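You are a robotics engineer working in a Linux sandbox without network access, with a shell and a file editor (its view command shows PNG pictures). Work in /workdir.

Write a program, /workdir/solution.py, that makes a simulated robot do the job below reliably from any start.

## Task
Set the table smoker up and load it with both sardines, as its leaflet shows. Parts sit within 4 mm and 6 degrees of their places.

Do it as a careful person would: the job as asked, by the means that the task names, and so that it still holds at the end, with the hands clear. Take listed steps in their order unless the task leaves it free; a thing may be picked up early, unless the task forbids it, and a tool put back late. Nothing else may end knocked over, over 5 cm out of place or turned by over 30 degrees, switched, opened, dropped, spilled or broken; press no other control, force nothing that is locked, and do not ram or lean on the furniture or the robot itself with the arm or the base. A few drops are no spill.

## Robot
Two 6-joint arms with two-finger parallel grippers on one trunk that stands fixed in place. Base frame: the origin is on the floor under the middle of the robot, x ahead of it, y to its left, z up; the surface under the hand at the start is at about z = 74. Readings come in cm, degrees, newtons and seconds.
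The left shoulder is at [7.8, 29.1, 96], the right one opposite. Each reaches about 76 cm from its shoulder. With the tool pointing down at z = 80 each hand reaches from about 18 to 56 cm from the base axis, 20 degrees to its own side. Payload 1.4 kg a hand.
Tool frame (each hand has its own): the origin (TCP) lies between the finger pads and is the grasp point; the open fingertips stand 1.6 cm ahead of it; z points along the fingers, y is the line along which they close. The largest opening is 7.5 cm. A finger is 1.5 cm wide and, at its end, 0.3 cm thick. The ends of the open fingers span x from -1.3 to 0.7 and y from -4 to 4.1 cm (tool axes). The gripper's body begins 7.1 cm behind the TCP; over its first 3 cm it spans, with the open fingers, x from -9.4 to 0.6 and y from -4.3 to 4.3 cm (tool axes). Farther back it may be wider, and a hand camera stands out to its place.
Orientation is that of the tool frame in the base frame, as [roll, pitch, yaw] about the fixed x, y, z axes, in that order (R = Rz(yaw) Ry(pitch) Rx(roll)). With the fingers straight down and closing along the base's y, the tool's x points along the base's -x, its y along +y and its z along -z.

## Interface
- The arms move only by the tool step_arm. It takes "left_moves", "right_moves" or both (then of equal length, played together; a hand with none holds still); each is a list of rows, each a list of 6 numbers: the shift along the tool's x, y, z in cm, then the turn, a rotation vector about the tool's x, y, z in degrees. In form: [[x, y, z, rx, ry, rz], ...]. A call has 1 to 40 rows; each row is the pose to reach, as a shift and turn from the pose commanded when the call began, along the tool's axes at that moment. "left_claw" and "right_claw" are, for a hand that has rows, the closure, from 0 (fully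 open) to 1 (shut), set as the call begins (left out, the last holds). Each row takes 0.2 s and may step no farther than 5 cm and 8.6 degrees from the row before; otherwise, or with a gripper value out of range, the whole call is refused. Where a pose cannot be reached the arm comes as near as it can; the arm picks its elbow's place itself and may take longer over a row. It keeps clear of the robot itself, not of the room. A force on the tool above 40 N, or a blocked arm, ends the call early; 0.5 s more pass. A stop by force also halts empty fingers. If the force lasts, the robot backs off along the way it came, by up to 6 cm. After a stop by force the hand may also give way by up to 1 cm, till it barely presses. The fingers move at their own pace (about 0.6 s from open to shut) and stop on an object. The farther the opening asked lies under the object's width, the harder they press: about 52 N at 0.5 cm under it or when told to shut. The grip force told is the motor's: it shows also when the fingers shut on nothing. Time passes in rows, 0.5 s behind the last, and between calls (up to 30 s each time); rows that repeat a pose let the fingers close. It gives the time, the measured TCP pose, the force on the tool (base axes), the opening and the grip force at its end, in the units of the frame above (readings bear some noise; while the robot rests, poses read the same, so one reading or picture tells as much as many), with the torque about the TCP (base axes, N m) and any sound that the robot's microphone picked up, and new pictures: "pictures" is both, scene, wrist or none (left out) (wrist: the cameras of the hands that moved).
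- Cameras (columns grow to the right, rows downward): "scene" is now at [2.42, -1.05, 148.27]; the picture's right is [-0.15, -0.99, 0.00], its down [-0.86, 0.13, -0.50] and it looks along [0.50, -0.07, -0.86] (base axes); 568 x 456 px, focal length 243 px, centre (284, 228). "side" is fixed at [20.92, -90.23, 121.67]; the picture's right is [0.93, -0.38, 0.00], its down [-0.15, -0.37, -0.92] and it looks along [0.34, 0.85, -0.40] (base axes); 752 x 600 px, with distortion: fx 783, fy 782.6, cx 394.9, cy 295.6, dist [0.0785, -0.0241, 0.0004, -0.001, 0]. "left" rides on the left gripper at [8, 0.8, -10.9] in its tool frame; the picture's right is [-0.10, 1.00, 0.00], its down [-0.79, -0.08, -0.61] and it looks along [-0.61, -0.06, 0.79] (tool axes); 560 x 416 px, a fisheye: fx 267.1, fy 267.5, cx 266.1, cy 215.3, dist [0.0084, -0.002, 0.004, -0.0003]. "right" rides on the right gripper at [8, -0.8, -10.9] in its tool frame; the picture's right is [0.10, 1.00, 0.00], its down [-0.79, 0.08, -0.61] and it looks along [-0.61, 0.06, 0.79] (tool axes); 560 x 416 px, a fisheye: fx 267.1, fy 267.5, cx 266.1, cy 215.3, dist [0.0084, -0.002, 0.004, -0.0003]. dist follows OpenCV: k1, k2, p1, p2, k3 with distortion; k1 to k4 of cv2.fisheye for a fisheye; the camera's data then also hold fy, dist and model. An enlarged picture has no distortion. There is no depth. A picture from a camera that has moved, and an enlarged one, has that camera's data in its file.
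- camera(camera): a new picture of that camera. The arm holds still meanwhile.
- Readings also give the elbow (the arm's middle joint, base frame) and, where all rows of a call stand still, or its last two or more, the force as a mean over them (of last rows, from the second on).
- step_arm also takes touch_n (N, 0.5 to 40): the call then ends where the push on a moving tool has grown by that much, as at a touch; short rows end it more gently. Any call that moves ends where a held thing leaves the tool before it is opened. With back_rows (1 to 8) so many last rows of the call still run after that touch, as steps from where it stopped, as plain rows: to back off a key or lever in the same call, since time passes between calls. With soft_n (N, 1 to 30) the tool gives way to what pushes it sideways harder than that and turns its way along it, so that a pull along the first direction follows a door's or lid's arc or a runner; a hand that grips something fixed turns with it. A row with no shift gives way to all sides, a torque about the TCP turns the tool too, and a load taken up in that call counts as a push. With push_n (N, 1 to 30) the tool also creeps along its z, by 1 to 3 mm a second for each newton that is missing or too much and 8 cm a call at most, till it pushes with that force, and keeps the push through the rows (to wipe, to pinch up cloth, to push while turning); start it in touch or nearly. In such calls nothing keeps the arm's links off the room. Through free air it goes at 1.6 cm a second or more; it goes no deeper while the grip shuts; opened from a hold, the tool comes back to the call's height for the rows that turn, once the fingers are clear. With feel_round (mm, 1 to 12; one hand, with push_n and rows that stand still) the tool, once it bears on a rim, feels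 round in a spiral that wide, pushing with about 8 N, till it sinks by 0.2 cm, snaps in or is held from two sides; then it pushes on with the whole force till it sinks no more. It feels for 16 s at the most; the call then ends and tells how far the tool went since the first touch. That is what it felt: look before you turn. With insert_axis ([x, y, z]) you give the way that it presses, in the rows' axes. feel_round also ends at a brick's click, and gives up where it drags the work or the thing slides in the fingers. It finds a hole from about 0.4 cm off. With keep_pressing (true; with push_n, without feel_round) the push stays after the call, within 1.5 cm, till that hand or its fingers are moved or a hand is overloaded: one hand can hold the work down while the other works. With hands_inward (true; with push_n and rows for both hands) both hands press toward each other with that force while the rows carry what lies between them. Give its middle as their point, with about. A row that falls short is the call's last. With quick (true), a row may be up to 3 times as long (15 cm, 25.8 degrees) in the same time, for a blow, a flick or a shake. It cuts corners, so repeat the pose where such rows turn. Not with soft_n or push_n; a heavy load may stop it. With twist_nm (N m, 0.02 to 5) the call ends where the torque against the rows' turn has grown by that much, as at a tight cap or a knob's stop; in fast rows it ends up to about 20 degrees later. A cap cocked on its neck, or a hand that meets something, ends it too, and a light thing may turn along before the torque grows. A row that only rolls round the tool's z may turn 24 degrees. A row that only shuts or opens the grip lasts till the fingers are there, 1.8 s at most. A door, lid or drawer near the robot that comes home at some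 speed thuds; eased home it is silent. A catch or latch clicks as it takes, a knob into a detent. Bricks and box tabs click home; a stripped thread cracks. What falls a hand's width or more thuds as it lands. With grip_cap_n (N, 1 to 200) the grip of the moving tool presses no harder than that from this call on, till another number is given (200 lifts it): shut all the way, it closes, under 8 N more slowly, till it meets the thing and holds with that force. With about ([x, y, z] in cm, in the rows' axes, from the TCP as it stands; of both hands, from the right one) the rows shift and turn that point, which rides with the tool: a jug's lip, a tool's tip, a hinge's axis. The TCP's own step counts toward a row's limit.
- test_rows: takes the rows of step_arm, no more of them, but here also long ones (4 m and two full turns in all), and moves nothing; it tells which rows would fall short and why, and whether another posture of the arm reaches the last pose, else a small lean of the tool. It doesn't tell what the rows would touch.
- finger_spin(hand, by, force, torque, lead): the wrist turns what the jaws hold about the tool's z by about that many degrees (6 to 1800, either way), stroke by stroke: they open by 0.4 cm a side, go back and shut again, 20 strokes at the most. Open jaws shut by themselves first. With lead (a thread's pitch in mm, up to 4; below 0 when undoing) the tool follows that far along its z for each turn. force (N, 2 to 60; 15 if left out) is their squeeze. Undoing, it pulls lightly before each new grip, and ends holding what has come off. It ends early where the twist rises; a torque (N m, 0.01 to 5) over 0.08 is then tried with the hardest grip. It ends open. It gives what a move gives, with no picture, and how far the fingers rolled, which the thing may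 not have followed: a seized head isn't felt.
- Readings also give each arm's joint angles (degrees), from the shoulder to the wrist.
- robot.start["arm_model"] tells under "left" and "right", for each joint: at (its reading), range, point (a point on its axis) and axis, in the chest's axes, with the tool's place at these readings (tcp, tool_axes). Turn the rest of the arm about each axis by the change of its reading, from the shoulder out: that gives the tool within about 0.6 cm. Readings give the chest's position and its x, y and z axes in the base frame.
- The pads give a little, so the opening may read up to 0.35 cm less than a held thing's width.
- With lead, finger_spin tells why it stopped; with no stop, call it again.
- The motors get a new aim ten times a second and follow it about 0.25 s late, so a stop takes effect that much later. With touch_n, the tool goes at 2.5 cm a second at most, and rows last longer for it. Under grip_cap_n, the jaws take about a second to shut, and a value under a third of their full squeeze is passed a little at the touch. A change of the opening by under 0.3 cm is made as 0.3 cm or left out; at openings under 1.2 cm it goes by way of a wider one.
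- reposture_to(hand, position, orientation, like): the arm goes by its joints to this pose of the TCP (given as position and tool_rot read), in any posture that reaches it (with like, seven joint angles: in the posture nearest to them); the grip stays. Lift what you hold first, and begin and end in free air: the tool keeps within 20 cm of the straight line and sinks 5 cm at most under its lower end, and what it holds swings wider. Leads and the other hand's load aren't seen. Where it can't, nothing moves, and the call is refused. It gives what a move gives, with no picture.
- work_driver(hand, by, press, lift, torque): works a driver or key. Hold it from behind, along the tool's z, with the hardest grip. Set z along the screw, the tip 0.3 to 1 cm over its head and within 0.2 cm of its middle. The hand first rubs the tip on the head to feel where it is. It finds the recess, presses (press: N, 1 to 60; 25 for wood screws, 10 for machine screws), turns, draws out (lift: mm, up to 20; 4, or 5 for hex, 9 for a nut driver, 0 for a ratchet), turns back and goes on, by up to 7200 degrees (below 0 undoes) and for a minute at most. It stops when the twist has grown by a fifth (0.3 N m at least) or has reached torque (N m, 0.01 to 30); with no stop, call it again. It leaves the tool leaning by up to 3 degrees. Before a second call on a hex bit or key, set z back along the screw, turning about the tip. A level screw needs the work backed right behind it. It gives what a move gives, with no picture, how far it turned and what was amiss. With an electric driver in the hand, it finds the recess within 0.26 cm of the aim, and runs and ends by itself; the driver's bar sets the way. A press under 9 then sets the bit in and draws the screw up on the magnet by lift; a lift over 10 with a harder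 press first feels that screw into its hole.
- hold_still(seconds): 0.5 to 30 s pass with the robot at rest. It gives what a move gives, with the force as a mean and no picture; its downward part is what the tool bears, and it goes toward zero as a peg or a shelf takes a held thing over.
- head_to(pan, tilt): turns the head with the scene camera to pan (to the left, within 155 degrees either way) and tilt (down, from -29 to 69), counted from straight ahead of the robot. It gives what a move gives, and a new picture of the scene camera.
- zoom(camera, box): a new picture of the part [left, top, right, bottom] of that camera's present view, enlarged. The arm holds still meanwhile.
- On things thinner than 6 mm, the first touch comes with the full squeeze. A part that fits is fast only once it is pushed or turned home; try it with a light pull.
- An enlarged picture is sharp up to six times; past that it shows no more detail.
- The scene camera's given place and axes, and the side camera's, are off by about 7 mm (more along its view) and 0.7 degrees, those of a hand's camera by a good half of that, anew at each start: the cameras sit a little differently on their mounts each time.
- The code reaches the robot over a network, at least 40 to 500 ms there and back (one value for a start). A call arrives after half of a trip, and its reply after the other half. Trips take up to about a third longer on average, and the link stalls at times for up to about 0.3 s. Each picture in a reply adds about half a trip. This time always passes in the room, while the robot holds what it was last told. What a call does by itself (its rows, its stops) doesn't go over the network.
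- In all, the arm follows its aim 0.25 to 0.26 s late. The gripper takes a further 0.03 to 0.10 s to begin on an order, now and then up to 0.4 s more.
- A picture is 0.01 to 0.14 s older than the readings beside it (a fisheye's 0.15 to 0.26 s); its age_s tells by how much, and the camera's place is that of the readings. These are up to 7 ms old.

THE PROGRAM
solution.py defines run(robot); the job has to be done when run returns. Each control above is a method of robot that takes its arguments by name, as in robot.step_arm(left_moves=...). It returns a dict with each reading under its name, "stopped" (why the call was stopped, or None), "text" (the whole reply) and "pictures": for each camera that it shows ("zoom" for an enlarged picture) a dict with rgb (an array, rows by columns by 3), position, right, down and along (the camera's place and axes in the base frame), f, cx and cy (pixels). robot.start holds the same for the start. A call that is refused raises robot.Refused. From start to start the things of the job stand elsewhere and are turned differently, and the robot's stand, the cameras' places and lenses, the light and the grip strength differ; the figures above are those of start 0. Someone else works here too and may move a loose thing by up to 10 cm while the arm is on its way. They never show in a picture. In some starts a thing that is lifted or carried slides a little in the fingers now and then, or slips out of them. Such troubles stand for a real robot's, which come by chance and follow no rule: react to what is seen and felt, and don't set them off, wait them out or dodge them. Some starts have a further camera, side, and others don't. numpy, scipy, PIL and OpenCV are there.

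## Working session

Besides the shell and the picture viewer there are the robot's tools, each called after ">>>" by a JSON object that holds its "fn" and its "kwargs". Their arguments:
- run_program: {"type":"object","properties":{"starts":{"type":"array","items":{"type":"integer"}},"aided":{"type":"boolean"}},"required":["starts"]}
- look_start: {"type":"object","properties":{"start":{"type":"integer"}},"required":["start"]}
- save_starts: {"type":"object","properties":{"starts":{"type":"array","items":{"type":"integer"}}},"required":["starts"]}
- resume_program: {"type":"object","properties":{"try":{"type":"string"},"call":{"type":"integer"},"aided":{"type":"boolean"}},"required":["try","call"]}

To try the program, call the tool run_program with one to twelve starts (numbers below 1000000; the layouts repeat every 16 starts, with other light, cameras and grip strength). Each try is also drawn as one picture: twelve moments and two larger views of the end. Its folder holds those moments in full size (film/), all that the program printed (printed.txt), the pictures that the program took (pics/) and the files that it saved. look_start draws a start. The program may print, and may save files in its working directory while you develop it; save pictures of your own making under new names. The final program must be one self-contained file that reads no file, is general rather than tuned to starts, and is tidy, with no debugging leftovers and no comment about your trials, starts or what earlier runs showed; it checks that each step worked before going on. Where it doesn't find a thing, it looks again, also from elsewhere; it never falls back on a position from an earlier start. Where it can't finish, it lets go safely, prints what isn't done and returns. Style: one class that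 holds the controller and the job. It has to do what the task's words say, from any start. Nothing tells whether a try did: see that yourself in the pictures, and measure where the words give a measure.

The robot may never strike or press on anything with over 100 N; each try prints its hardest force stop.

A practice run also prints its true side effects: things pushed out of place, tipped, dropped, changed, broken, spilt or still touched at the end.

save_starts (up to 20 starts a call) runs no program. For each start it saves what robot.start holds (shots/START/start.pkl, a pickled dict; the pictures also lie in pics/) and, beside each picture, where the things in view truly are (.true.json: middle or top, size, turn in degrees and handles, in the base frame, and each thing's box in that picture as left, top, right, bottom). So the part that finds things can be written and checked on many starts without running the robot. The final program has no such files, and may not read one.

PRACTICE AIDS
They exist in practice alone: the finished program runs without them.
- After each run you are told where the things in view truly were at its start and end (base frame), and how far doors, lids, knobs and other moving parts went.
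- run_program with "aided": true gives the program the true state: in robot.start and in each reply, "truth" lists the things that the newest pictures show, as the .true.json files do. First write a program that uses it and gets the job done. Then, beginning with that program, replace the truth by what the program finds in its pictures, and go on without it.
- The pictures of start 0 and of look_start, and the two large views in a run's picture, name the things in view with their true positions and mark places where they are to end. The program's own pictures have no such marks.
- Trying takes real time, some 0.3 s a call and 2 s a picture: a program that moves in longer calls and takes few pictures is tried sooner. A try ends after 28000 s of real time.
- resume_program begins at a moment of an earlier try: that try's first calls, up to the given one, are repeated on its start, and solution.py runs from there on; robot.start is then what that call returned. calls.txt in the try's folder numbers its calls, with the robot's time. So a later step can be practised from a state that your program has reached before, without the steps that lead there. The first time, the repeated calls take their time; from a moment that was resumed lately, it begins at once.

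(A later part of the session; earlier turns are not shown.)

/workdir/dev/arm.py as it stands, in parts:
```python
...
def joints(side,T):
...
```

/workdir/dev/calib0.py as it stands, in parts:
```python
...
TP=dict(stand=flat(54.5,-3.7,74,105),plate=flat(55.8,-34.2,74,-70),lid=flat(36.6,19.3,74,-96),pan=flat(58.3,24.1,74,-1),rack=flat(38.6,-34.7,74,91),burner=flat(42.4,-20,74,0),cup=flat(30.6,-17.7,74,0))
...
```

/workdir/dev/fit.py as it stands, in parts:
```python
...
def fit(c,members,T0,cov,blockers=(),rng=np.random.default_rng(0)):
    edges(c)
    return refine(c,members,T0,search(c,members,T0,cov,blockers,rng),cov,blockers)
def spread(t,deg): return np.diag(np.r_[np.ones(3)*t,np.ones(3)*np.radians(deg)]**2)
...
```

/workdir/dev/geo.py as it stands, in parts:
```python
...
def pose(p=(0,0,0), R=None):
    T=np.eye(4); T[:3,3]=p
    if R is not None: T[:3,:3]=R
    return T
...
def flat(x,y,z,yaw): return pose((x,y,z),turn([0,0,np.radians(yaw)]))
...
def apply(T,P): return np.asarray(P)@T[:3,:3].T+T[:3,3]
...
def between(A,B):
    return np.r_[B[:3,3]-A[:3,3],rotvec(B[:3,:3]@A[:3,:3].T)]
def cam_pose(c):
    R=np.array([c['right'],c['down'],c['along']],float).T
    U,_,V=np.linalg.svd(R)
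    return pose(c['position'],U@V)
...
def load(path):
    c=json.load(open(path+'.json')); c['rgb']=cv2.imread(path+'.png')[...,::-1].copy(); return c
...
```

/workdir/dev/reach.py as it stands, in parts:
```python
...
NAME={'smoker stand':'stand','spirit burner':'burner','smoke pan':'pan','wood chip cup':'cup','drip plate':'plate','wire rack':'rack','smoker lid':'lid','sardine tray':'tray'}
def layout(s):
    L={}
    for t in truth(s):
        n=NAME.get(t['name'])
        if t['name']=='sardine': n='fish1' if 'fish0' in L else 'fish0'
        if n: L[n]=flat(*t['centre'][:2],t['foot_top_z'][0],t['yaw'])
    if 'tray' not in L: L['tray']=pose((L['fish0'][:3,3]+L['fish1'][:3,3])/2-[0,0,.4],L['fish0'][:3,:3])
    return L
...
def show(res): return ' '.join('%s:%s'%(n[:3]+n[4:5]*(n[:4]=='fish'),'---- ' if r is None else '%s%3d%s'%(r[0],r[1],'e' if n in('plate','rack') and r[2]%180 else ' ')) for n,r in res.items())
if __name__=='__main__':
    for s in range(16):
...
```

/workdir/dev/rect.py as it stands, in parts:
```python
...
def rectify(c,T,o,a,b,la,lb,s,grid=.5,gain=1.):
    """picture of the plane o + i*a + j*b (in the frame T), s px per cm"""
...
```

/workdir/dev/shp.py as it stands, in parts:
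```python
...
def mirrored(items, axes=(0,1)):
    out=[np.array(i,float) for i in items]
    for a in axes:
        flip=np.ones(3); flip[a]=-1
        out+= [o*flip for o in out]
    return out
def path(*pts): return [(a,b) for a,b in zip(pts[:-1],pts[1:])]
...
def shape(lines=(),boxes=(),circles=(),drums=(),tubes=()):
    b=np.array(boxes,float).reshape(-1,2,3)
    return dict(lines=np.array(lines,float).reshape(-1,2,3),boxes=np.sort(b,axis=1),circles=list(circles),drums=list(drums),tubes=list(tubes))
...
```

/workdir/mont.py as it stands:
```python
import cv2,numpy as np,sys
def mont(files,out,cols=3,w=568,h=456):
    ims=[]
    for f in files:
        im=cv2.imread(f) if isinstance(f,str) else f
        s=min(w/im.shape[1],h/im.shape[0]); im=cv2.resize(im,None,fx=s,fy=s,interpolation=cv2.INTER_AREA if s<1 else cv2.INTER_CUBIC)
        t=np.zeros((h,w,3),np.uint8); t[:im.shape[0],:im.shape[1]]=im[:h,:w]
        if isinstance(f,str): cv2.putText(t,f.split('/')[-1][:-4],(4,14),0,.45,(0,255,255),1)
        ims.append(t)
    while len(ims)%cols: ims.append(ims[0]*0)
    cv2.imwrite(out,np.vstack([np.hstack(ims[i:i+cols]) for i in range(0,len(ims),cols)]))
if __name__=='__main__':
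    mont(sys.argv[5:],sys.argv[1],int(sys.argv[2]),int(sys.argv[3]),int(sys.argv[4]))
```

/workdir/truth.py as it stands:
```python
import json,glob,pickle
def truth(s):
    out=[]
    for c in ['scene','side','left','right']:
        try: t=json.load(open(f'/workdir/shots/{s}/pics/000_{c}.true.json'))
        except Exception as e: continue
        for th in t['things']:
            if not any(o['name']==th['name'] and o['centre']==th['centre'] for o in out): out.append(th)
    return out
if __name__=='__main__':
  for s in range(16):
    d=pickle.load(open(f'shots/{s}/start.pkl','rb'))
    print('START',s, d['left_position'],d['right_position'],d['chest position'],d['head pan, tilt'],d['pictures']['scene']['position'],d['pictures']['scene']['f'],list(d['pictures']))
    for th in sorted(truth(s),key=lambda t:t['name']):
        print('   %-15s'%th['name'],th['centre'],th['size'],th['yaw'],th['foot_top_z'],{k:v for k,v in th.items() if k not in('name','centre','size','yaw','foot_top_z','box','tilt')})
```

```bash
cd /workdir/dev; cat > top.py <<'E'
from reach import *
SZ=dict(stand=(9.8,6.4),pan=(10.6,5.8),plate=(7.65,5.3),rack=(8.7,5.3),lid=(9.4,6),tray=(8,6.25),fish0=(6.8,1.4),fish1=(6.8,1.4))
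def top(L,title='',extra=(),s=3.6):
    im=np.full((int(75*s),int(110*s),3),255,np.uint8)
    px=lambda P:np.c_[(55-P[:,1])*s,(85-P[:,0])*s].round().astype(np.int32)
    for y in(-30,30): cv2.circle(im,tuple(px(np.array([[6,y]]))[0]),int(48.6*s),(200,200,200),1); cv2.circle(im,tuple(px(np.array([[6,y]]))[0]),int(58*s),(200,230,200),1)
    for n,T in L.items():
        if n in SZ:
            a,b=SZ[n]; cv2.polylines(im,[px(apply(T,[(a,b,0),(a,-b,0),(-a,-b,0),(-a,b,0)]))],True,(0,0,255) if n=='stand' else (0,0,0),1)
        else: cv2.circle(im,tuple(px(T[None,:2,3])[0]),int(2.4*s),(0,0,0),1)
        if n[:4]!='fish': cv2.putText(im,n[:3],tuple(px(T[None,:2,3])[0]+[-10,4]),0,.35,(255,0,0))
    for T,a,b,col in extra: cv2.polylines(im,[px(apply(T,[(a,b,0),(a,-b,0),(-a,-b,0),(-a,b,0)]))],True,col,1)
    cv2.putText(im,title,(3,14),0,.5,(0,0,0)); im[-1]=0; im[:,-1]=0
    return im
if __name__=='__main__':
    ims=[]
    for s in range(16):
        L=layout(s); ex=[(flat(*t['centre'],t['yaw']),t['size'][0]/2,t['size'][1]/2,(0,150,0)) for t in truth(s) if t['name'] not in NAME and t['name']!='sardine']
        ims.append(top(L,str(s),ex))
        print(s,' '.join('%s(%.0f,%.0f,%.0f)'%(n[:3],*T[:2,3],np.degrees(np.arctan2(T[1,0],T[0,0]))) for n,T in sorted(L.items()) if n[:4]!='fish'))
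    cv2.imwrite('../v/a.png',np.vstack([np.hstack(ims[i:i+4]) for i in range(0,16,4)]))
    print(set(t['name'] for s in range(16) for t in truth(s)))
E
python3 top.py
```

```text
0 bur(42,-20,-109) cup(31,-18,-75) lid(37,19,-96) pan(58,24,-1) pla(56,-34,-70) rac(39,-35,91) sta(54,-4,105) tra(38,-3,-87)
1 bur(38,-6,-178) cup(31,-6,-163) lid(28,34,-85) pan(48,29,-88) pla(57,-21,109) rac(39,-20,-176) sta(52,5,-83) tra(31,10,-86)
2 bur(35,-12,-86) cup(27,-12,-71) lid(28,22,-84) pan(45,23,-99) pla(52,-28,-163) rac(32,-31,-115) sta(50,-5,116) tra(29,2,-90)
3 bur(48,-11,172) cup(57,-16,163) lid(34,30,73) pan(52,30,82) pla(40,-24,94) rac(26,-22,-98) sta(47,5,-94) tra(31,-2,-100)
4 bur(47,-10,-128) cup(32,-13,39) lid(40,22,-92) pan(56,25,-89) pla(60,-26,-94) rac(34,-30,-100) sta(55,3,179) tra(34,1,-86)
5 bur(38,-9,150) cup(26,-4,-155) lid(29,28,-88) pan(49,29,-88) pla(50,-25,-22) rac(30,-25,-5) sta(52,5,-82) tra(33,9,-92)
6 bur(39,-7,-95) cup(29,-7,-117) lid(34,30,90) pan(57,30,-78) pla(55,-24,42) rac(36,-24,-84) sta(54,6,-98) tra(35,8,-85)
7 bur(53,-24,-10) cup(42,-17,-67) lid(35,18,-91) pan(54,14,174) pla(56,-39,-3) rac(35,-32,-107) sta(58,-8,-89) tra(38,-4,-85)
8 bur(36,-9,-126) cup(52,-13,-82) lid(37,27,-90) pan(53,27,-93) pla(52,-24,6) rac(31,-27,-120) sta(51,4,-94) tra(32,6,-91)
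9 bur(45,-8,-102) cup(36,-8,71) lid(40,30,-173) pan(58,29,-94) pla(60,-22,-3) rac(43,-25,-85) sta(58,1,97) tra(40,6,-84)
10 bur(46,-18,-91) cup(38,-18,-79) lid(42,18,-104) pan(60,18,-78) pla(58,-35,-44) rac(39,-31,-88) sta(60,-7,-91) tra(39,-3,-95)
11 bur(46,-12,-91) cup(37,-13,-75) lid(38,22,-83) pan(55,24,-93) pla(62,-24,-89) rac(40,-29,-82) sta(62,-0,-87) tra(45,2,-84)
12 bur(42,-16,-71) cup(33,-17,-137) lid(34,24,-72) pan(53,23,-73) pla(63,-30,-110) rac(42,-32,-93) sta(55,-6,-99) tra(37,1,-92)
13 bur(48,-13,22) cup(29,-7,-95) lid(36,26,-91) pan(51,29,-86) pla(63,-31,-72) rac(36,-24,-84) sta(52,5,-98) tra(35,6,-90)
14 bur(41,-16,-90) cup(33,-21,170) lid(35,17,-89) pan(55,18,-79) pla(55,-26,171) rac(35,-36,-25) sta(52,-6,-84) tra(35,-2,-90)
15 bur(43,-12,19) cup(32,-11,33) lid(34,26,-93) pan(52,24,-92) pla(54,-25,-82) rac(36,-30,-65) sta(54,1,-180) tra(32,6,-90)
{'wall clamp', 'drip plate', 'smoke pan', 'end wall', 'draining rack', 'smoker lid', 'long wall', 'sardine tray', 'spirit burner', 'smoker stand', 'sardine', 'wire rack', 'wood chip cup'}
```

View /workdir/v/a.png

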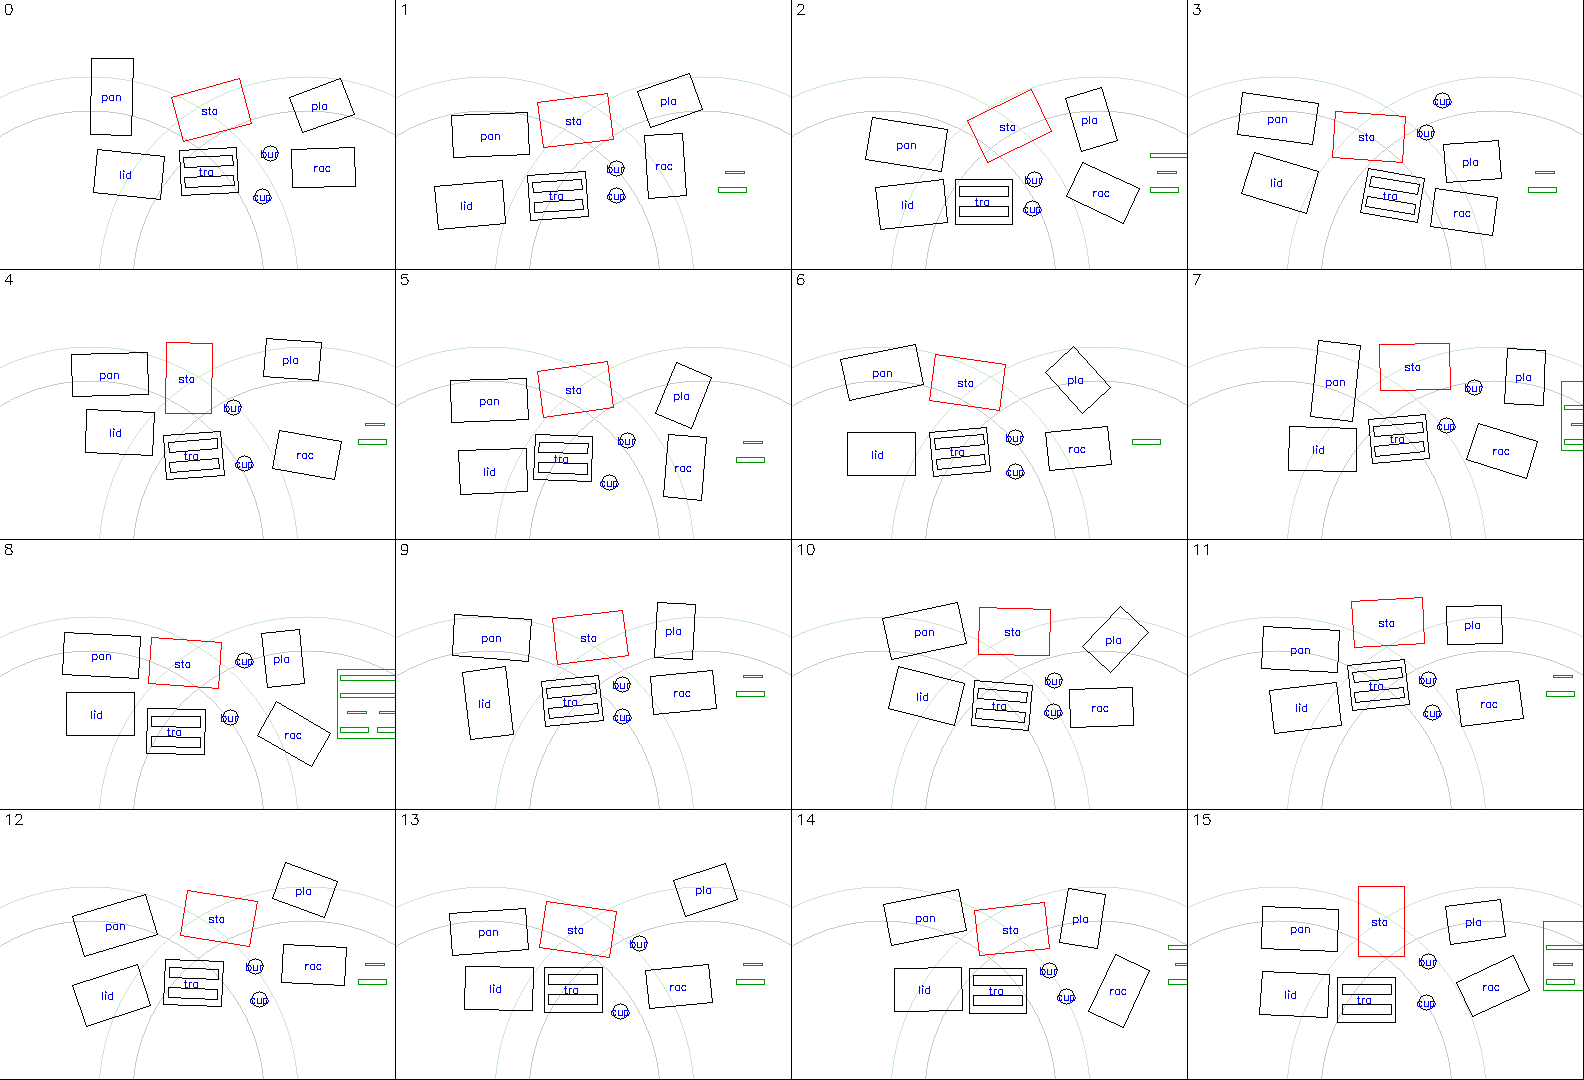

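```bash
cd /workdir; python3 mont.py v/a.png 2 700 560 runs/006_start0/pics/016_zoom.png runs/006_start0/pics/017_zoom.png runs/006_start0/pics/020_zoom.png runs/006_start0/pics/021_zoom.png; python3 -c "
import pickle
log=pickle.load(open('runs/003_start0/log.pkl','rb'))
for i,l in enumerate(log):
    if l.get('pictures'): print(i,l['tag'],list(l['pictures']),end=' | ')
"
```

```text
0 start ['scene', 'right', 'left', 'side'] | 2 grip ['right'] | 3 gripside ['zoom'] | 4 gripsidewide ['zoom'] | 5 grip ['right'] | 6 gripside ['zoom'] | 7 grip ['right'] | 8 gripside ['zoom'] | 9 gripsidewide ['zoom'] | 10 grip ['right'] | 11 gripside ['zoom'] | 13 stand ['right'] | 14 standz ['zoom'] | 15 stand ['right'] | 16 standz ['zoom'] | 17 stand ['right'] | 18 standz ['zoom'] | 19 plate ['right'] | 20 platez ['zoom'] | 21 plate ['right'] | 22 platez ['zoom'] | 23 plate ['right'] | 24 platez ['zoom'] | 25 rack ['right'] | 26 rackz ['zoom'] | 27 rack ['right'] | 28 rackz ['zoom'] | 29 rack ['right'] | 30 rackz ['zoom'] | 31 burner ['right'] | 32 burnerz ['zoom'] | 33 burner ['right'] | 34 burnerz ['zoom'] | 35 cup ['right'] | 36 cupz ['zoom'] | 37 fish ['right'] | 38 fishz ['zoom'] | 39 fish ['right'] | 40 fishz ['zoom'] | 103 pan ['left'] | 104 panz ['zoom'] | 105 pan ['left'] | 106 panz ['zoom'] | 107 pan ['left'] | 108 panz ['zoom'] | 109 pan ['left'] | 110 panz ['zoom'] | 111 lid ['left'] | 112 lidz ['zoom'] | 113 lid ['left'] | 114 lidz ['zoom'] | 115 lid ['left'] | 116 lidz ['zoom'] | 117 stand ['left'] | 118 standz ['zoom'] | 119 stand ['left'] | 120 standz ['zoom'] | 
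```

View /workdir/v/a.png

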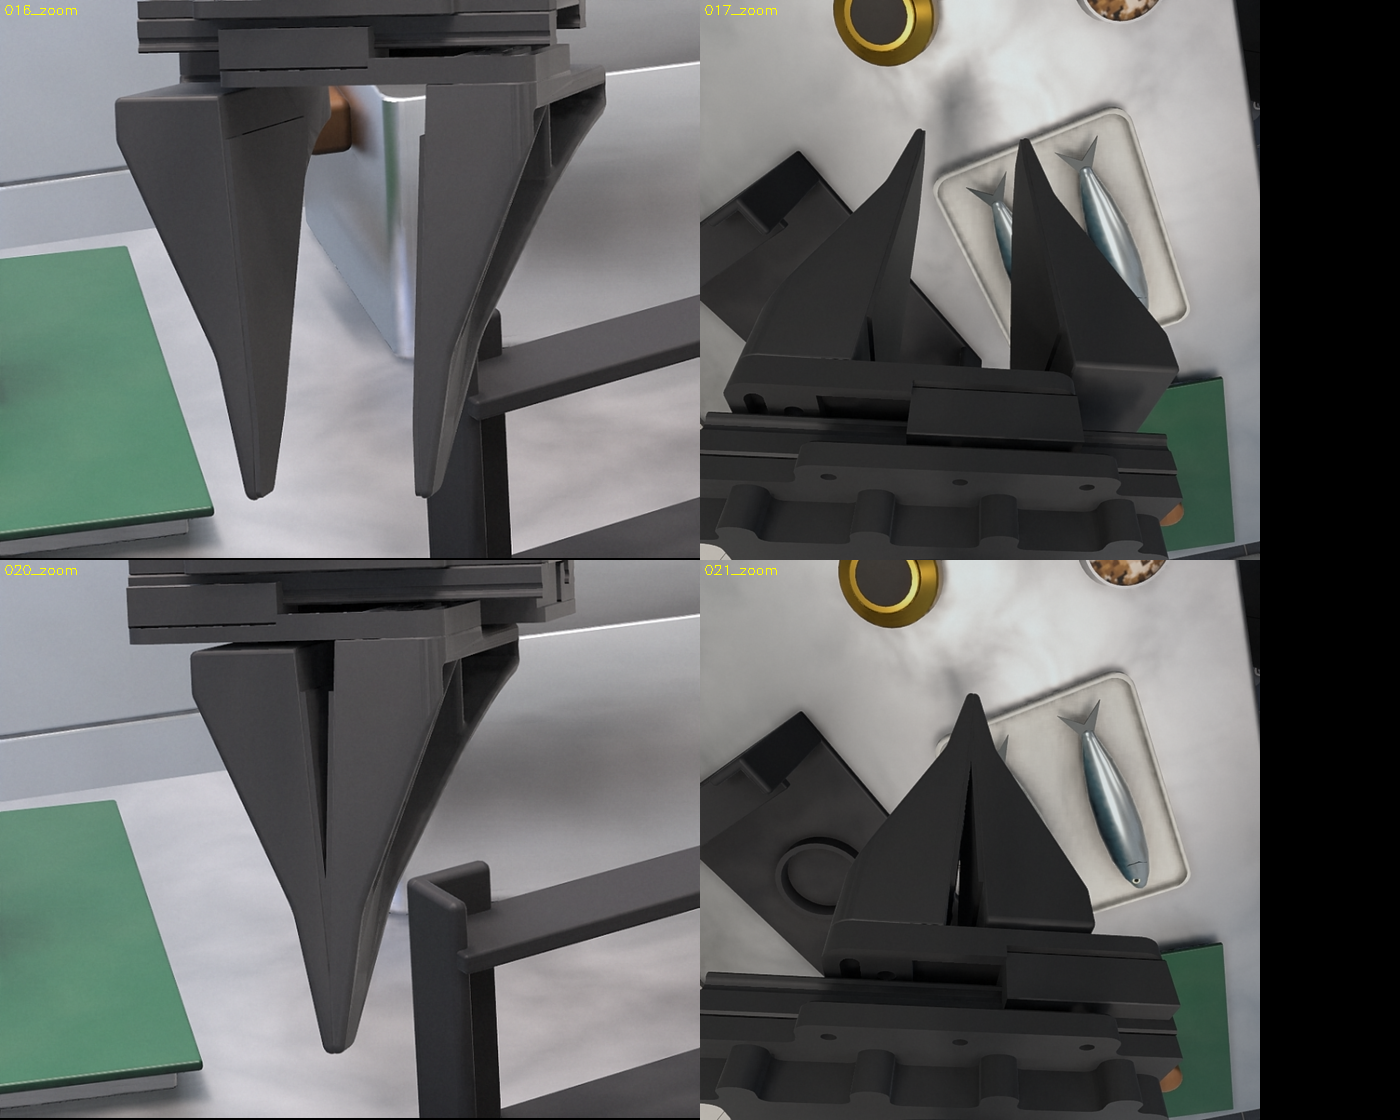

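```bash
cd /workdir/dev; cat > fing.py <<'E'
from rect import *
import pickle,sys
sys.path.insert(0,'..'); from mont import mont
log=pickle.load(open('/workdir/runs/006_start0/log.pkl','rb'))
ims=[]
for i,l in enumerate(log):
    if l['tag']=='griphand':
        c=l['pictures']['zoom']; T=inv(cam_pose(c))@l['T']['right']; print(i,l['right_opening'],c['rgb'].shape,c['f'],inv(T)[:3,3].round(2))
        ims.append(rectify(c,T,(.7,0,0),(0,1,0),(0,0,1),(-5,5),(-7,2.5),62,gain=1.8))
print(log[0]['pictures']['right'].keys())
mont(ims,'../v/a.png',2,620,590)
E
python3 fing.py
```

```text
Traceback (most recent call last):
  File "/workdir/dev/fing.py", line 8, in <module>
    c=l['pictures']['zoom']; T=inv(cam_pose(c))@l['T']['right']; print(i,l['right_opening'],c['rgb'].shape,c['f'],inv(T)[:3,3].round(2))
                                                                         ~^^^^^^^^^^^^^^^^^
KeyError: 'right_opening'
```

View /workdir/v/a.png

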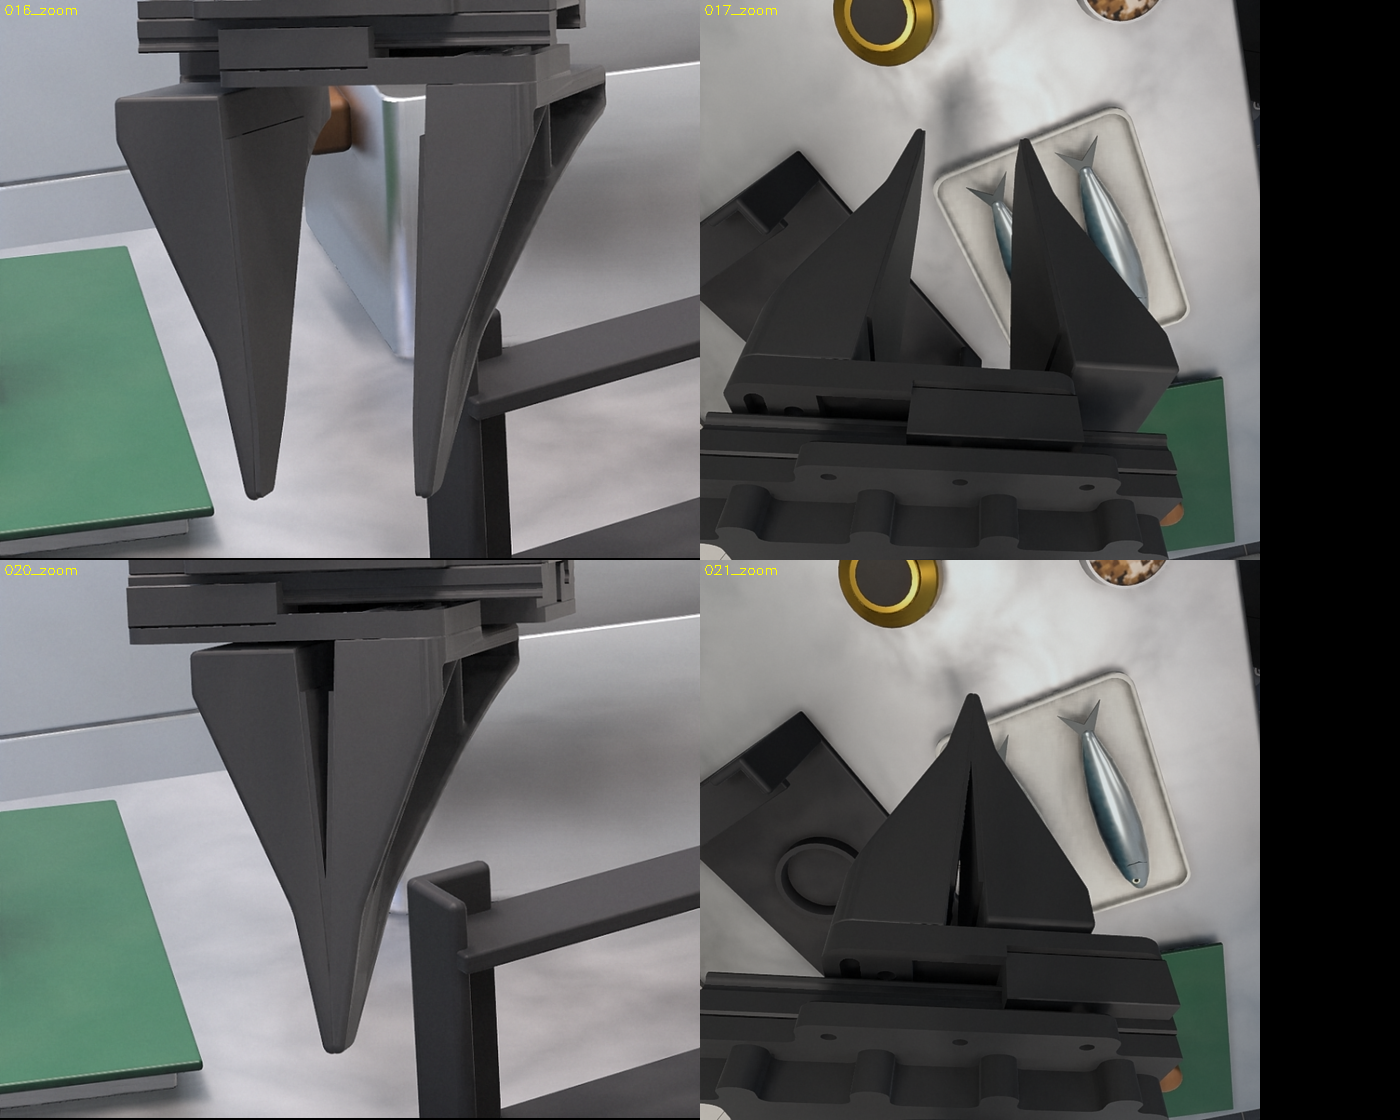

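```bash
cd /workdir/dev; cat > fing.py <<'E'
from rect import *
from scipy.optimize import least_squares
import pickle,sys
sys.path.insert(0,'..'); from mont import mont
log=pickle.load(open('/workdir/runs/006_start0/log.pkl','rb'))
ims=[];V=[]
for i,l in enumerate(log):
    if 'right_opening' in l: op=l['right_opening']
    if l['tag']=='griphand':
        c=l['pictures']['zoom']; T=inv(cam_pose(c))@l['T']['right']; print(i,op,c['rgb'].shape,c['f'],inv(T)[:3,3].round(2)); V.append((c,T,op))
l=log[0]; c=l['pictures']['right']; V.append((c,inv(cam_pose(c))@l['T']['right'],7.5))
for c,T,op in V: ims.append(rectify(c,T,(.7,0,0),(0,1,0),(0,0,1),(-7,7) if op>5 else(-4.5,4.5) if op>1 else (-3,3),(-6,2.5),50,gain=1.8))
cv2.imwrite('../v/a.png',np.hstack(ims))
E
python3 fing.py
```

```text
14 3.0 (560, 560, 3) 452.0 [  8.05  -0.76 -10.96]
17 0.0 (560, 560, 3) 452.0 [  8.05  -0.8  -10.98]
```

View /workdir/v/a.png

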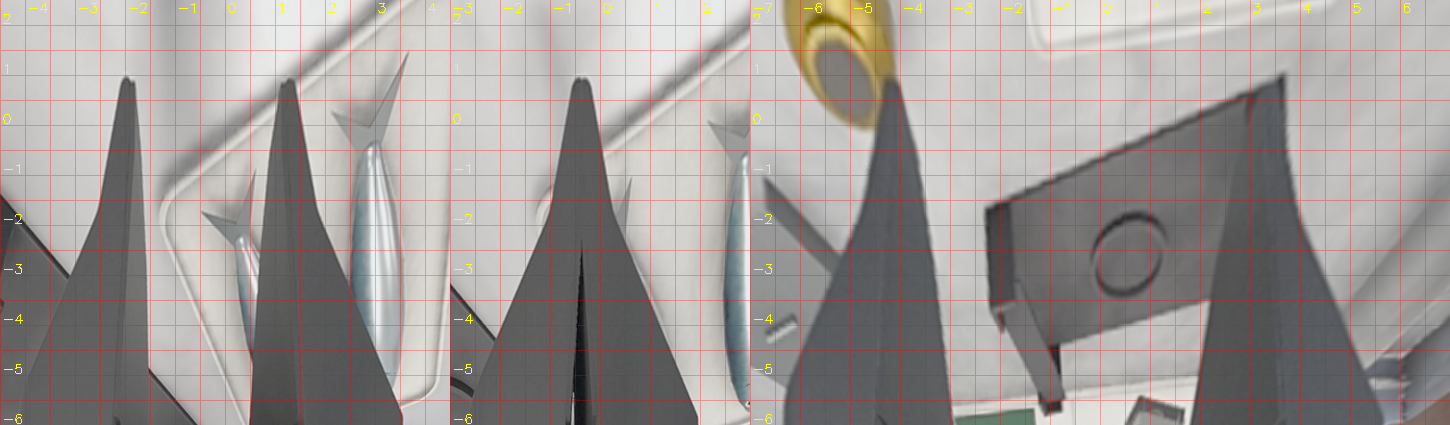

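```bash
cd /workdir/dev; cat > fing2.py <<'E'
from fit import *
import pickle
def fingers(op,z=1.6,x=.7):
    h=op/2
    return shape(mirrored(path((x,h,z),(x,h+.2,z),(x,h+.6,z-2.65),(x,h+2.3,z-6.8))+path((x,h,z),(x,h,z-2.65),(x,h+.12,z-6.5)),(1,)))
if __name__=='__main__':
  R=[]
  for s in range(16):
    d=pickle.load(open(f'../shots/{s}/start.pkl','rb'))
    for h in('left','right'):
        c=d['pictures'][h]; T=inv(cam_pose(c))@pose(d[h+'_position'],Rotation.from_euler('xyz',d[h+'_tool_rot'],degrees=True).as_matrix())
        f=fit(c,[(fingers(7.5,1.2),np.eye(4))],T,spread(.5,.3))
        e=between(np.eye(4),inv(T)@f['T']); R.append(e)
        print(s,h,e[:3].round(2),np.degrees(e[3:]).round(1),round(f['share'],2),inv(T)[:3,3].round(2),np.sqrt(np.diag(np.linalg.inv(f['info']+np.linalg.inv(spread(.5,.3)))))[:3].round(2))
  R=np.array(R); print(np.median(R,0).round(2),R.mean(0).round(2),R.std(0).round(2))
E
python3 fing2.py
```

```text
0 left [ 0.08 -0.06  0.43] [-0.1 -0.2 -0. ] 0.67 [  7.92   0.75 -10.98] [0.02 0.05 0.13]
0 right [ 0.   -0.39 -0.25] [-0.1 -0.1  0.1] 0.55 [  8.05  -0.81 -11.01] [0.03 0.05 0.14]
1 left [ 0.11 -0.28  0.1 ] [-0.1 -0.2  0. ] 0.81 [  8.11   0.67 -10.98] [0.02 0.05 0.12]
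1 right [ 0.06 -0.1   0.07] [ 0.1 -0.1 -0. ] 0.53 [  8.03  -0.74 -10.98] [0.03 0.05 0.15]
2 left [ 1.   -0.17 -0.43] [-0.  -0.1  0. ] 0.71 [  8.04   0.68 -10.95] [0.03 0.07 0.15]
2 right [ 0.14 -0.01 -0.02] [ 0.1 -0.1 -0.1] 0.5 [  8.01  -0.75 -10.99] [0.03 0.06 0.18]
3 left [-0.35 -0.15  0.66] [ 0.  -0.2  0. ] 0.79 [  8.07   0.85 -10.96] [0.02 0.05 0.12]
3 right [0.01 0.04 0.14] [ 0. -0. -0.] 0.51 [  7.95  -0.82 -10.97] [0.03 0.09 0.22]
4 left [-0.11 -0.18  0.34] [-0.  -0.1  0. ] 0.56 [  8.08   0.66 -10.98] [0.03 0.06 0.16]
4 right [ 0.4  -0.14 -0.05] [-0.1 -0.2  0.1] 0.58 [  8.04  -0.74 -10.99] [0.03 0.05 0.14]
5 left [ 0.26 -0.28  0.03] [ 0.1 -0.1 -0.1] 0.71 [  8.17   0.79 -10.95] [0.02 0.05 0.13]
5 right [-0.23  0.08  0.  ] [ 0.  -0.1 -0. ] 0.72 [  7.94  -0.75 -11.01] [0.02 0.05 0.13]
6 left [0.38 0.47 0.29] [-0.1 -0.2 -0. ] 0.62 [  7.99   0.7  -10.95] [0.03 0.05 0.12]
6 right [0.32 0.39 0.29] [ 0.  -0.2  0. ] 0.67 [  8.05  -0.77 -11.  ] [0.03 0.07 0.16]
7 left [ 0.48 -0.08  0.04] [-0.  -0.2 -0. ] 0.71 [  8.1    0.9  -10.98] [0.02 0.05 0.12]
7 right [ 0.74  0.05 -0.25] [ 0.  -0.1  0. ] 0.6 [  7.97  -0.8  -10.96] [0.03 0.08 0.18]
8 left [ 0.23 -0.06 -0.  ] [-0.1 -0.2  0. ] 0.56 [  8.1    0.76 -10.97] [0.03 0.06 0.13]
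8 right [ 0.24 -0.46  0.1 ] [-0.1 -0.1  0. ] 0.6 [  8.01  -0.76 -10.95] [0.03 0.06 0.15]
9 left [-0.37  0.43  0.51] [-0.1 -0.1  0.1] 0.74 [  8.1    0.8  -10.98] [0.03 0.05 0.13]
9 right [ 0.7   0.24 -0.04] [-0.  -0.1  0. ] 0.57 [  7.98  -0.77 -11.  ] [0.03 0.08 0.19]
10 left [0.25 0.14 0.03] [ 0.  -0.2 -0. ] 0.77 [  7.91   0.88 -10.97] [0.02 0.05 0.12]
10 right [ 0.34 -0.4  -0.45] [-0.  -0.2  0. ] 0.66 [  8.02  -0.84 -11.01] [0.03 0.05 0.13]
11 left [0.83 0.14 0.1 ] [-0.  -0.3 -0. ] 0.67 [  8.21   0.83 -10.9 ] [0.03 0.06 0.15]
11 right [-0.02  0.39  0.14] [ 0.  -0.2  0. ] 0.63 [  7.97  -0.77 -10.98] [0.03 0.06 0.16]
12 left [0.16 0.21 0.57] [-0.  -0.2 -0. ] 0.76 [  7.99   0.9  -10.99] [0.02 0.05 0.12]
12 right [ 0.35 -0.09 -0.44] [ 0.1 -0.1 -0. ] 0.55 [  7.99  -0.8  -11.  ] [0.03 0.07 0.17]
13 left [0.1  0.03 0.19] [-0.  -0.2 -0. ] 0.72 [  7.89   0.77 -10.98] [0.02 0.05 0.13]
13 right [-0.54 -0.2   0.38] [-0.  -0.2  0. ] 0.69 [  8.04  -0.78 -10.98] [0.02 0.05 0.13]
14 left [ 0.03  0.2  -0.21] [-0.  -0.1  0. ] 0.58 [  7.89   0.76 -10.94] [0.03 0.06 0.15]
14 right [0.49 0.19 0.11] [ 0.  -0.1  0. ] 0.63 [  8.06  -0.8  -11.  ] [0.03 0.08 0.18]
15 left [ 0.08  0.09 -0.25] [-0. -0. -0.] 0.65 [  7.91   0.83 -10.97] [0.03 0.07 0.16]
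15 right [ 0.49 -0.18 -0.43] [ 0. -0. -0.] 0.55 [  8.04  -0.84 -11.  ] [0.03 0.06 0.16]
[ 0.19 -0.03  0.05 -0.   -0.    0.  ] [ 0.21 -0.    0.05 -0.   -0.   -0.  ] [0.34 0.24 0.29 0.   0.   0.  ]
```

```bash
cd /workdir/dev; cat > fish.py <<'E'
from rect import *
from calib0 import TP
import pickle,sys
log=pickle.load(open('/workdir/runs/003_start0/log.pkl','rb')); loc={l[0]:l for l in pickle.load(open('loc0.pkl','rb'))}
F=flat(37.5,-2.9,74,-87); ims=[]
for i in(37,39):
    c=log[i+1]['pictures']['zoom']; T=inv(loc[i][2])@F; print(inv(T)[:3,3].round(1),c['f'])
    ims.append(rectify(c,T,(0,0,1.2),(1,0,0),(0,1,0),(-9,9),(-7,7),42))
cv2.imwrite('../v/a.png',np.hstack(ims))
E
python3 fish.py
```

```text
[ 2.2 -6.7 22.9] 388.2
[10.1 -0.8 18.2] 335.7
```

View /workdir/v/a.png

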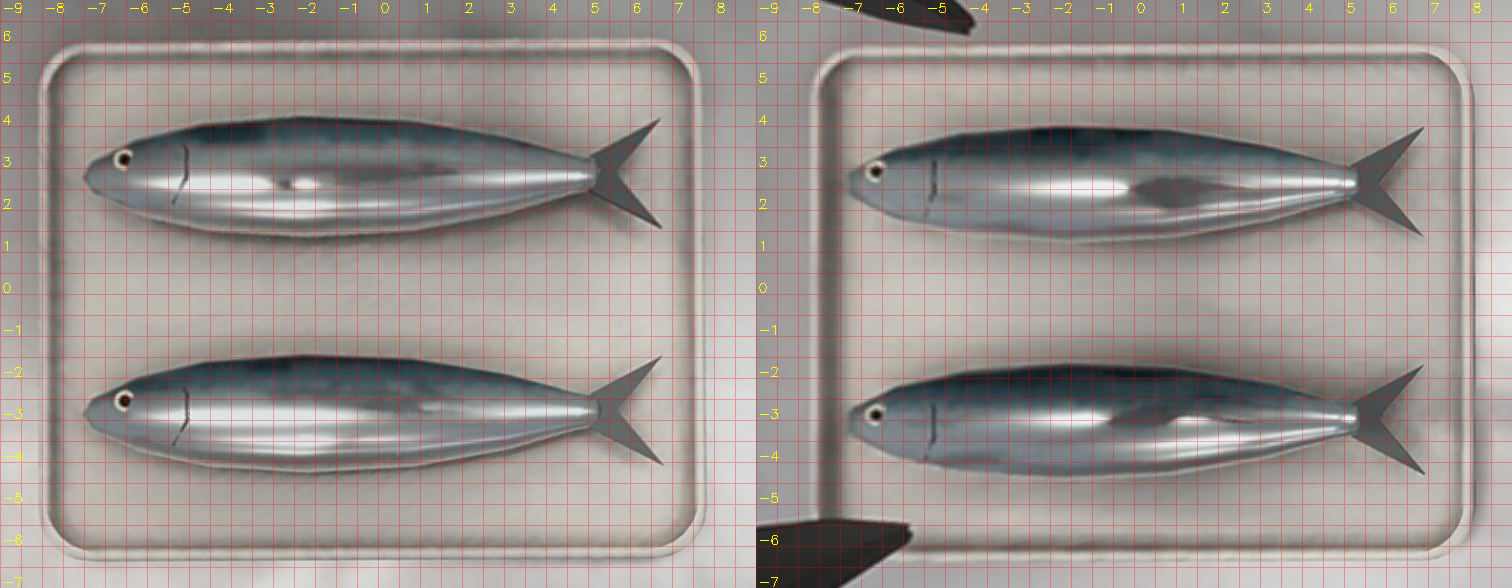

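```bash
cd /workdir/dev; cat loc0.py; cat > an2.py <<'E'
from arm import *
np.set_printoptions(linewidth=200,suppress=True)
log=pickle.load(open('/workdir/runs/003_start0/log.pkl','rb')); loc=pickle.load(open('loc0.pkl','rb'))
print({k:(v if k!='rgb' else 0) for k,v in log[13]['pictures']['right'].items()})
off=dict(left=(-.13,-.06,.38),right=(-.2,-.39,-.3))
prev=None
for l in loc:
    i=l[0]; h=list(log[i]['pictures'])[0]; T=log[i]['T'][h]; Tt=l[3]@pose(off[h])
    q=joints(h,T)[:6]; dq=joints(h,Tt)[:6]-q
    print(i,h,q.round(0),dq.round(2),'cart',between(T,Tt)[:3].round(2),'d',joints(h,T)[6].round(1))
E
python3 an2.py
```

```text
from fit import *
from calib0 import TP
import pickle,sys,time
sys.path.insert(0,'..'); from mont import mont
log=pickle.load(open('/workdir/runs/003_start0/log.pkl','rb'))
O=pose((45,-5,74))
members=[(build(n,DIM[n]),inv(O)@TP[n]) for n in TP]
out=[];ims=[]
for i,r in enumerate(log):
    for h in('left','right'):
        if h in r.get('pictures',{}):
            c=r['pictures'][h]; C=cam_pose(c); Tt=r['T'][h]
            T0=inv(C)@O; tl=inv(C)@Tt
            A=carry(T0,tl[:3,3]); cov=A@spread(.8,3)@A.T
            t=time.time(); f=fit(c,members,T0,cov,[(gripper(r[h+'_opening']),tl,.3)])
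            Ct=O@inv(f['T']); Ttrue=Ct@tl
            e=between(Tt,Ttrue)
            print(i,h,r['tag'],'%.2f'%f['share'],f['n'],e[:3].round(2),np.degrees(e[3:]).round(1),'tool',np.degrees(Tt[:3,:3].T@e[3:]).round(1),np.round(r[h+'_joint angles']).astype(int)[[0,1,3,4,5,6]],'%.1f'%(time.time()-t))
            out.append((i,h,Ct,Ttrue,f['share']))
            ims.append(draw(c,[(s,f['T']@M) for s,M in members],1,.5))
pickle.dump(out,open('loc0.pkl','wb'))
mont(ims[2:20:3],'/workdir/v/a.png',3,560,416)
{'position': array([ 41.11, -11.15, 100.75]), 'right': array([-0.3382,  0.9411,  0.0007]), 'down': array([0.6285, 0.2253, 0.7445]), 'along': array([ 0.7005,  0.2522, -0.6676]), 'f': 267.1, 'cx': 266.1, 'cy': 215.3, 'fy': 267.5, 'dist': array([ 0.0084, -0.002 ,  0.004 , -0.0003]), 'model': 'fisheye', 'age_s': 0.18, 'rgb': 0}Traceback (most recent call last):
  File "/workdir/dev/an2.py", line 8, in <module>
    i=l[0]; h=list(log[i]['pictures'])[0]; T=log[i]['T'][h]; Tt=l[3]@pose(off[h])
                                             ~~~~~~~~~~~^^^
KeyError: 'scene'
```

```bash
cd /workdir/dev; sed -i "s/h=list(log\[i\]\['pictures'\])\[0\]/h=l[1]/" an2.py; python3 an2.py | tail -30
```

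```text
{'position': array([ 41.11, -11.15, 100.75]), 'right': array([-0.3382,  0.9411,  0.0007]), 'down': array([0.6285, 0.2253, 0.7445]), 'along': array([ 0.7005,  0.2522, -0.6676]), 'f': 267.1, 'cx': 266.1, 'cy': 215.3, 'fy': 267.5, 'dist': array([ 0.0084, -0.002 ,  0.004 , -0.0003]), 'model': 'fisheye', 'age_s': 0.18, 'rgb': 0}
0 left [-28.  10.  89.  81.  -1. -27.] [-0.38 -0.19 -0.49  0.24 -0.4   3.01] cart [-0.08 -0.06  0.3 ] d 40.8
0 right [33. 20. 84. 76.  1. 33.] [ 0.56 -1.7   1.25 -2.06  0.34  2.87] cart [0.01 0.73 0.34] d 42.2
2 right [19. 31. 86. 63.  0. 41.] [ 0.25 -2.68  3.18 -3.26  0.47  2.2 ] cart [-0.01  0.44  0.3 ] d 41.6
5 right [19. 32. 86. 61.  0. 41.] [ 0.3  -2.09  2.09 -2.34  0.62  2.33] cart [0.07 0.57 0.43] d 41.6
7 right [ 27.  34.  85.  62.   0. -39.] [ 0.1  -2.81  3.58 -3.76  0.69  2.67] cart [-0.24  0.36  0.17] d 41.9
10 right [ 28.  32.  86.  61.  -0. -40.] [ 0.31 -2.29  2.64 -2.91  0.42  2.77] cart [-0.22  0.44  0.24] d 41.6
13 right [26. 66. 17. 87. -1. 12.] [ -0.01  -9.23  14.51 -11.12   0.3    3.55] cart [0.94 0.84 1.66] d 51.6
15 right [ 24.  45.  64.  60.  10. -35.] [ 0.74 -2.98  4.03 -3.41 -0.47  3.01] cart [-0.43  0.53  0.55] d 46.8
17 right [32. 46. 58. 62. -9. 40.] [ 0.44 -3.46  5.64 -4.93  0.03  2.6 ] cart [-0.17  0.52  0.33] d 47.8
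19 right [ -4.  48.  54.  64.   5. -23.] [-0.48 -3.56  5.7  -4.89  0.66  1.79] cart [-0.01 -0.08  0.36] d 48.5
21 right [ -8.  52.  58.  69.  25. -88.] [-0.43 -3.67  6.04 -5.24  0.38  1.91] cart [-0.16 -0.22  0.32] d 47.8
23 right [-3. 44. 72. 55. -9. 46.] [-0.23 -2.03  2.76 -2.84  0.01  2.51] cart [ 0.29 -0.07  0.39] d 45.2
25 right [-5. 27. 95. 58. -1. -5.] [-0.43 -2.08  2.29 -3.06  0.52  1.65] cart [ 0.3  -0.    0.13] d 39.3
27 right [ -5.  20. 112.  46.  10. -74.] [-0.61 -2.81  3.6  -4.06  0.75  1.73] cart [-0.15 -0.08  0.11] d 33.7
29 right [-13.  23. 105.  51.   1.  56.] [-0.57 -2.47  2.59 -3.06  0.39  1.55] cart [ 0.25 -0.22  0.33] d 36.2
31 right [14. 36. 86. 57.  0.  6.] [-0.13 -2.59  3.42 -3.69  0.5   2.43] cart [0.07 0.27 0.17] d 41.7
33 right [ 15.  16. 126.  10.   2.  -5.] [-0.17 -2.89  2.73 -2.38  0.32  2.18] cart [-0.26  0.09  0.74] d 28.8
35 right [ 26.  19. 114.  44.   0.   5.] [ 0.43 -2.44  2.21 -2.49  0.38  3.01] cart [-0.11  0.57  0.3 ] d 33.0
37 right [37. 48. 63. 69.  0. 17.] [ 0.52 -1.91  2.71 -3.15  0.35  3.12] cart [-0.12  0.82  0.16] d 47.0
39 right [ 41.  41.  84.  51.   6. -47.] [ 0.67 -2.39  3.5  -3.84 -0.05  3.39] cart [-0.46  0.46  0.21] d 42.3
103 left [-7. 60. 21. 89.  1. -6.] [ 0.42 -1.93  2.85 -1.35 -1.18  4.03] cart [-0.1   0.34  0.39] d 51.5
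105 left [-7. 46. 62. 55.  3. -6.] [ 0.13  0.26 -1.79  2.44 -0.56  3.25] cart [-0.26  0.23  0.54] d 47.2
107 left [-10.  48.  47.  73. -10.  48.] [ 0.1  -1.2   1.32 -0.48 -0.55  3.25] cart [-0.01  0.09  0.38] d 49.4
109 left [ -9.  45.  56.  69.  22. -65.] [ 0.44 -0.66  0.3   0.18 -1.9   4.29] cart [-0.46  0.02  0.3 ] d 48.2
111 left [-17.  28.  90.  63.   1. -19.] [-0.04 -0.66  0.07 -0.02 -0.38  3.2 ] cart [0.01 0.11 0.35] d 40.5
113 left [-21.  20. 113.  41.  -8.  48.] [-0.08  0.5  -1.79  1.97 -0.48  3.32] cart [ 0.36 -0.17  0.41] d 33.5
115 left [-22.   3. 143.  -1.   5.  -8.] [-0.25 -0.84 -0.03  0.74 -0.36  3.92] cart [-0.08  0.1   0.32] d 22.1
117 left [-32.  59.  26.  73.  -0.   5.] [ 0.75 -6.35 12.47 -7.74 -0.15  2.45] cart [ 0.26  0.83 -0.01] d 51.3
119 left [-29.  56.  45.  68. -18.  44.] [-0.3  -0.57  0.7  -0.08  0.02  3.43] cart [-0.02 -0.08  0.14] d 49.7
```

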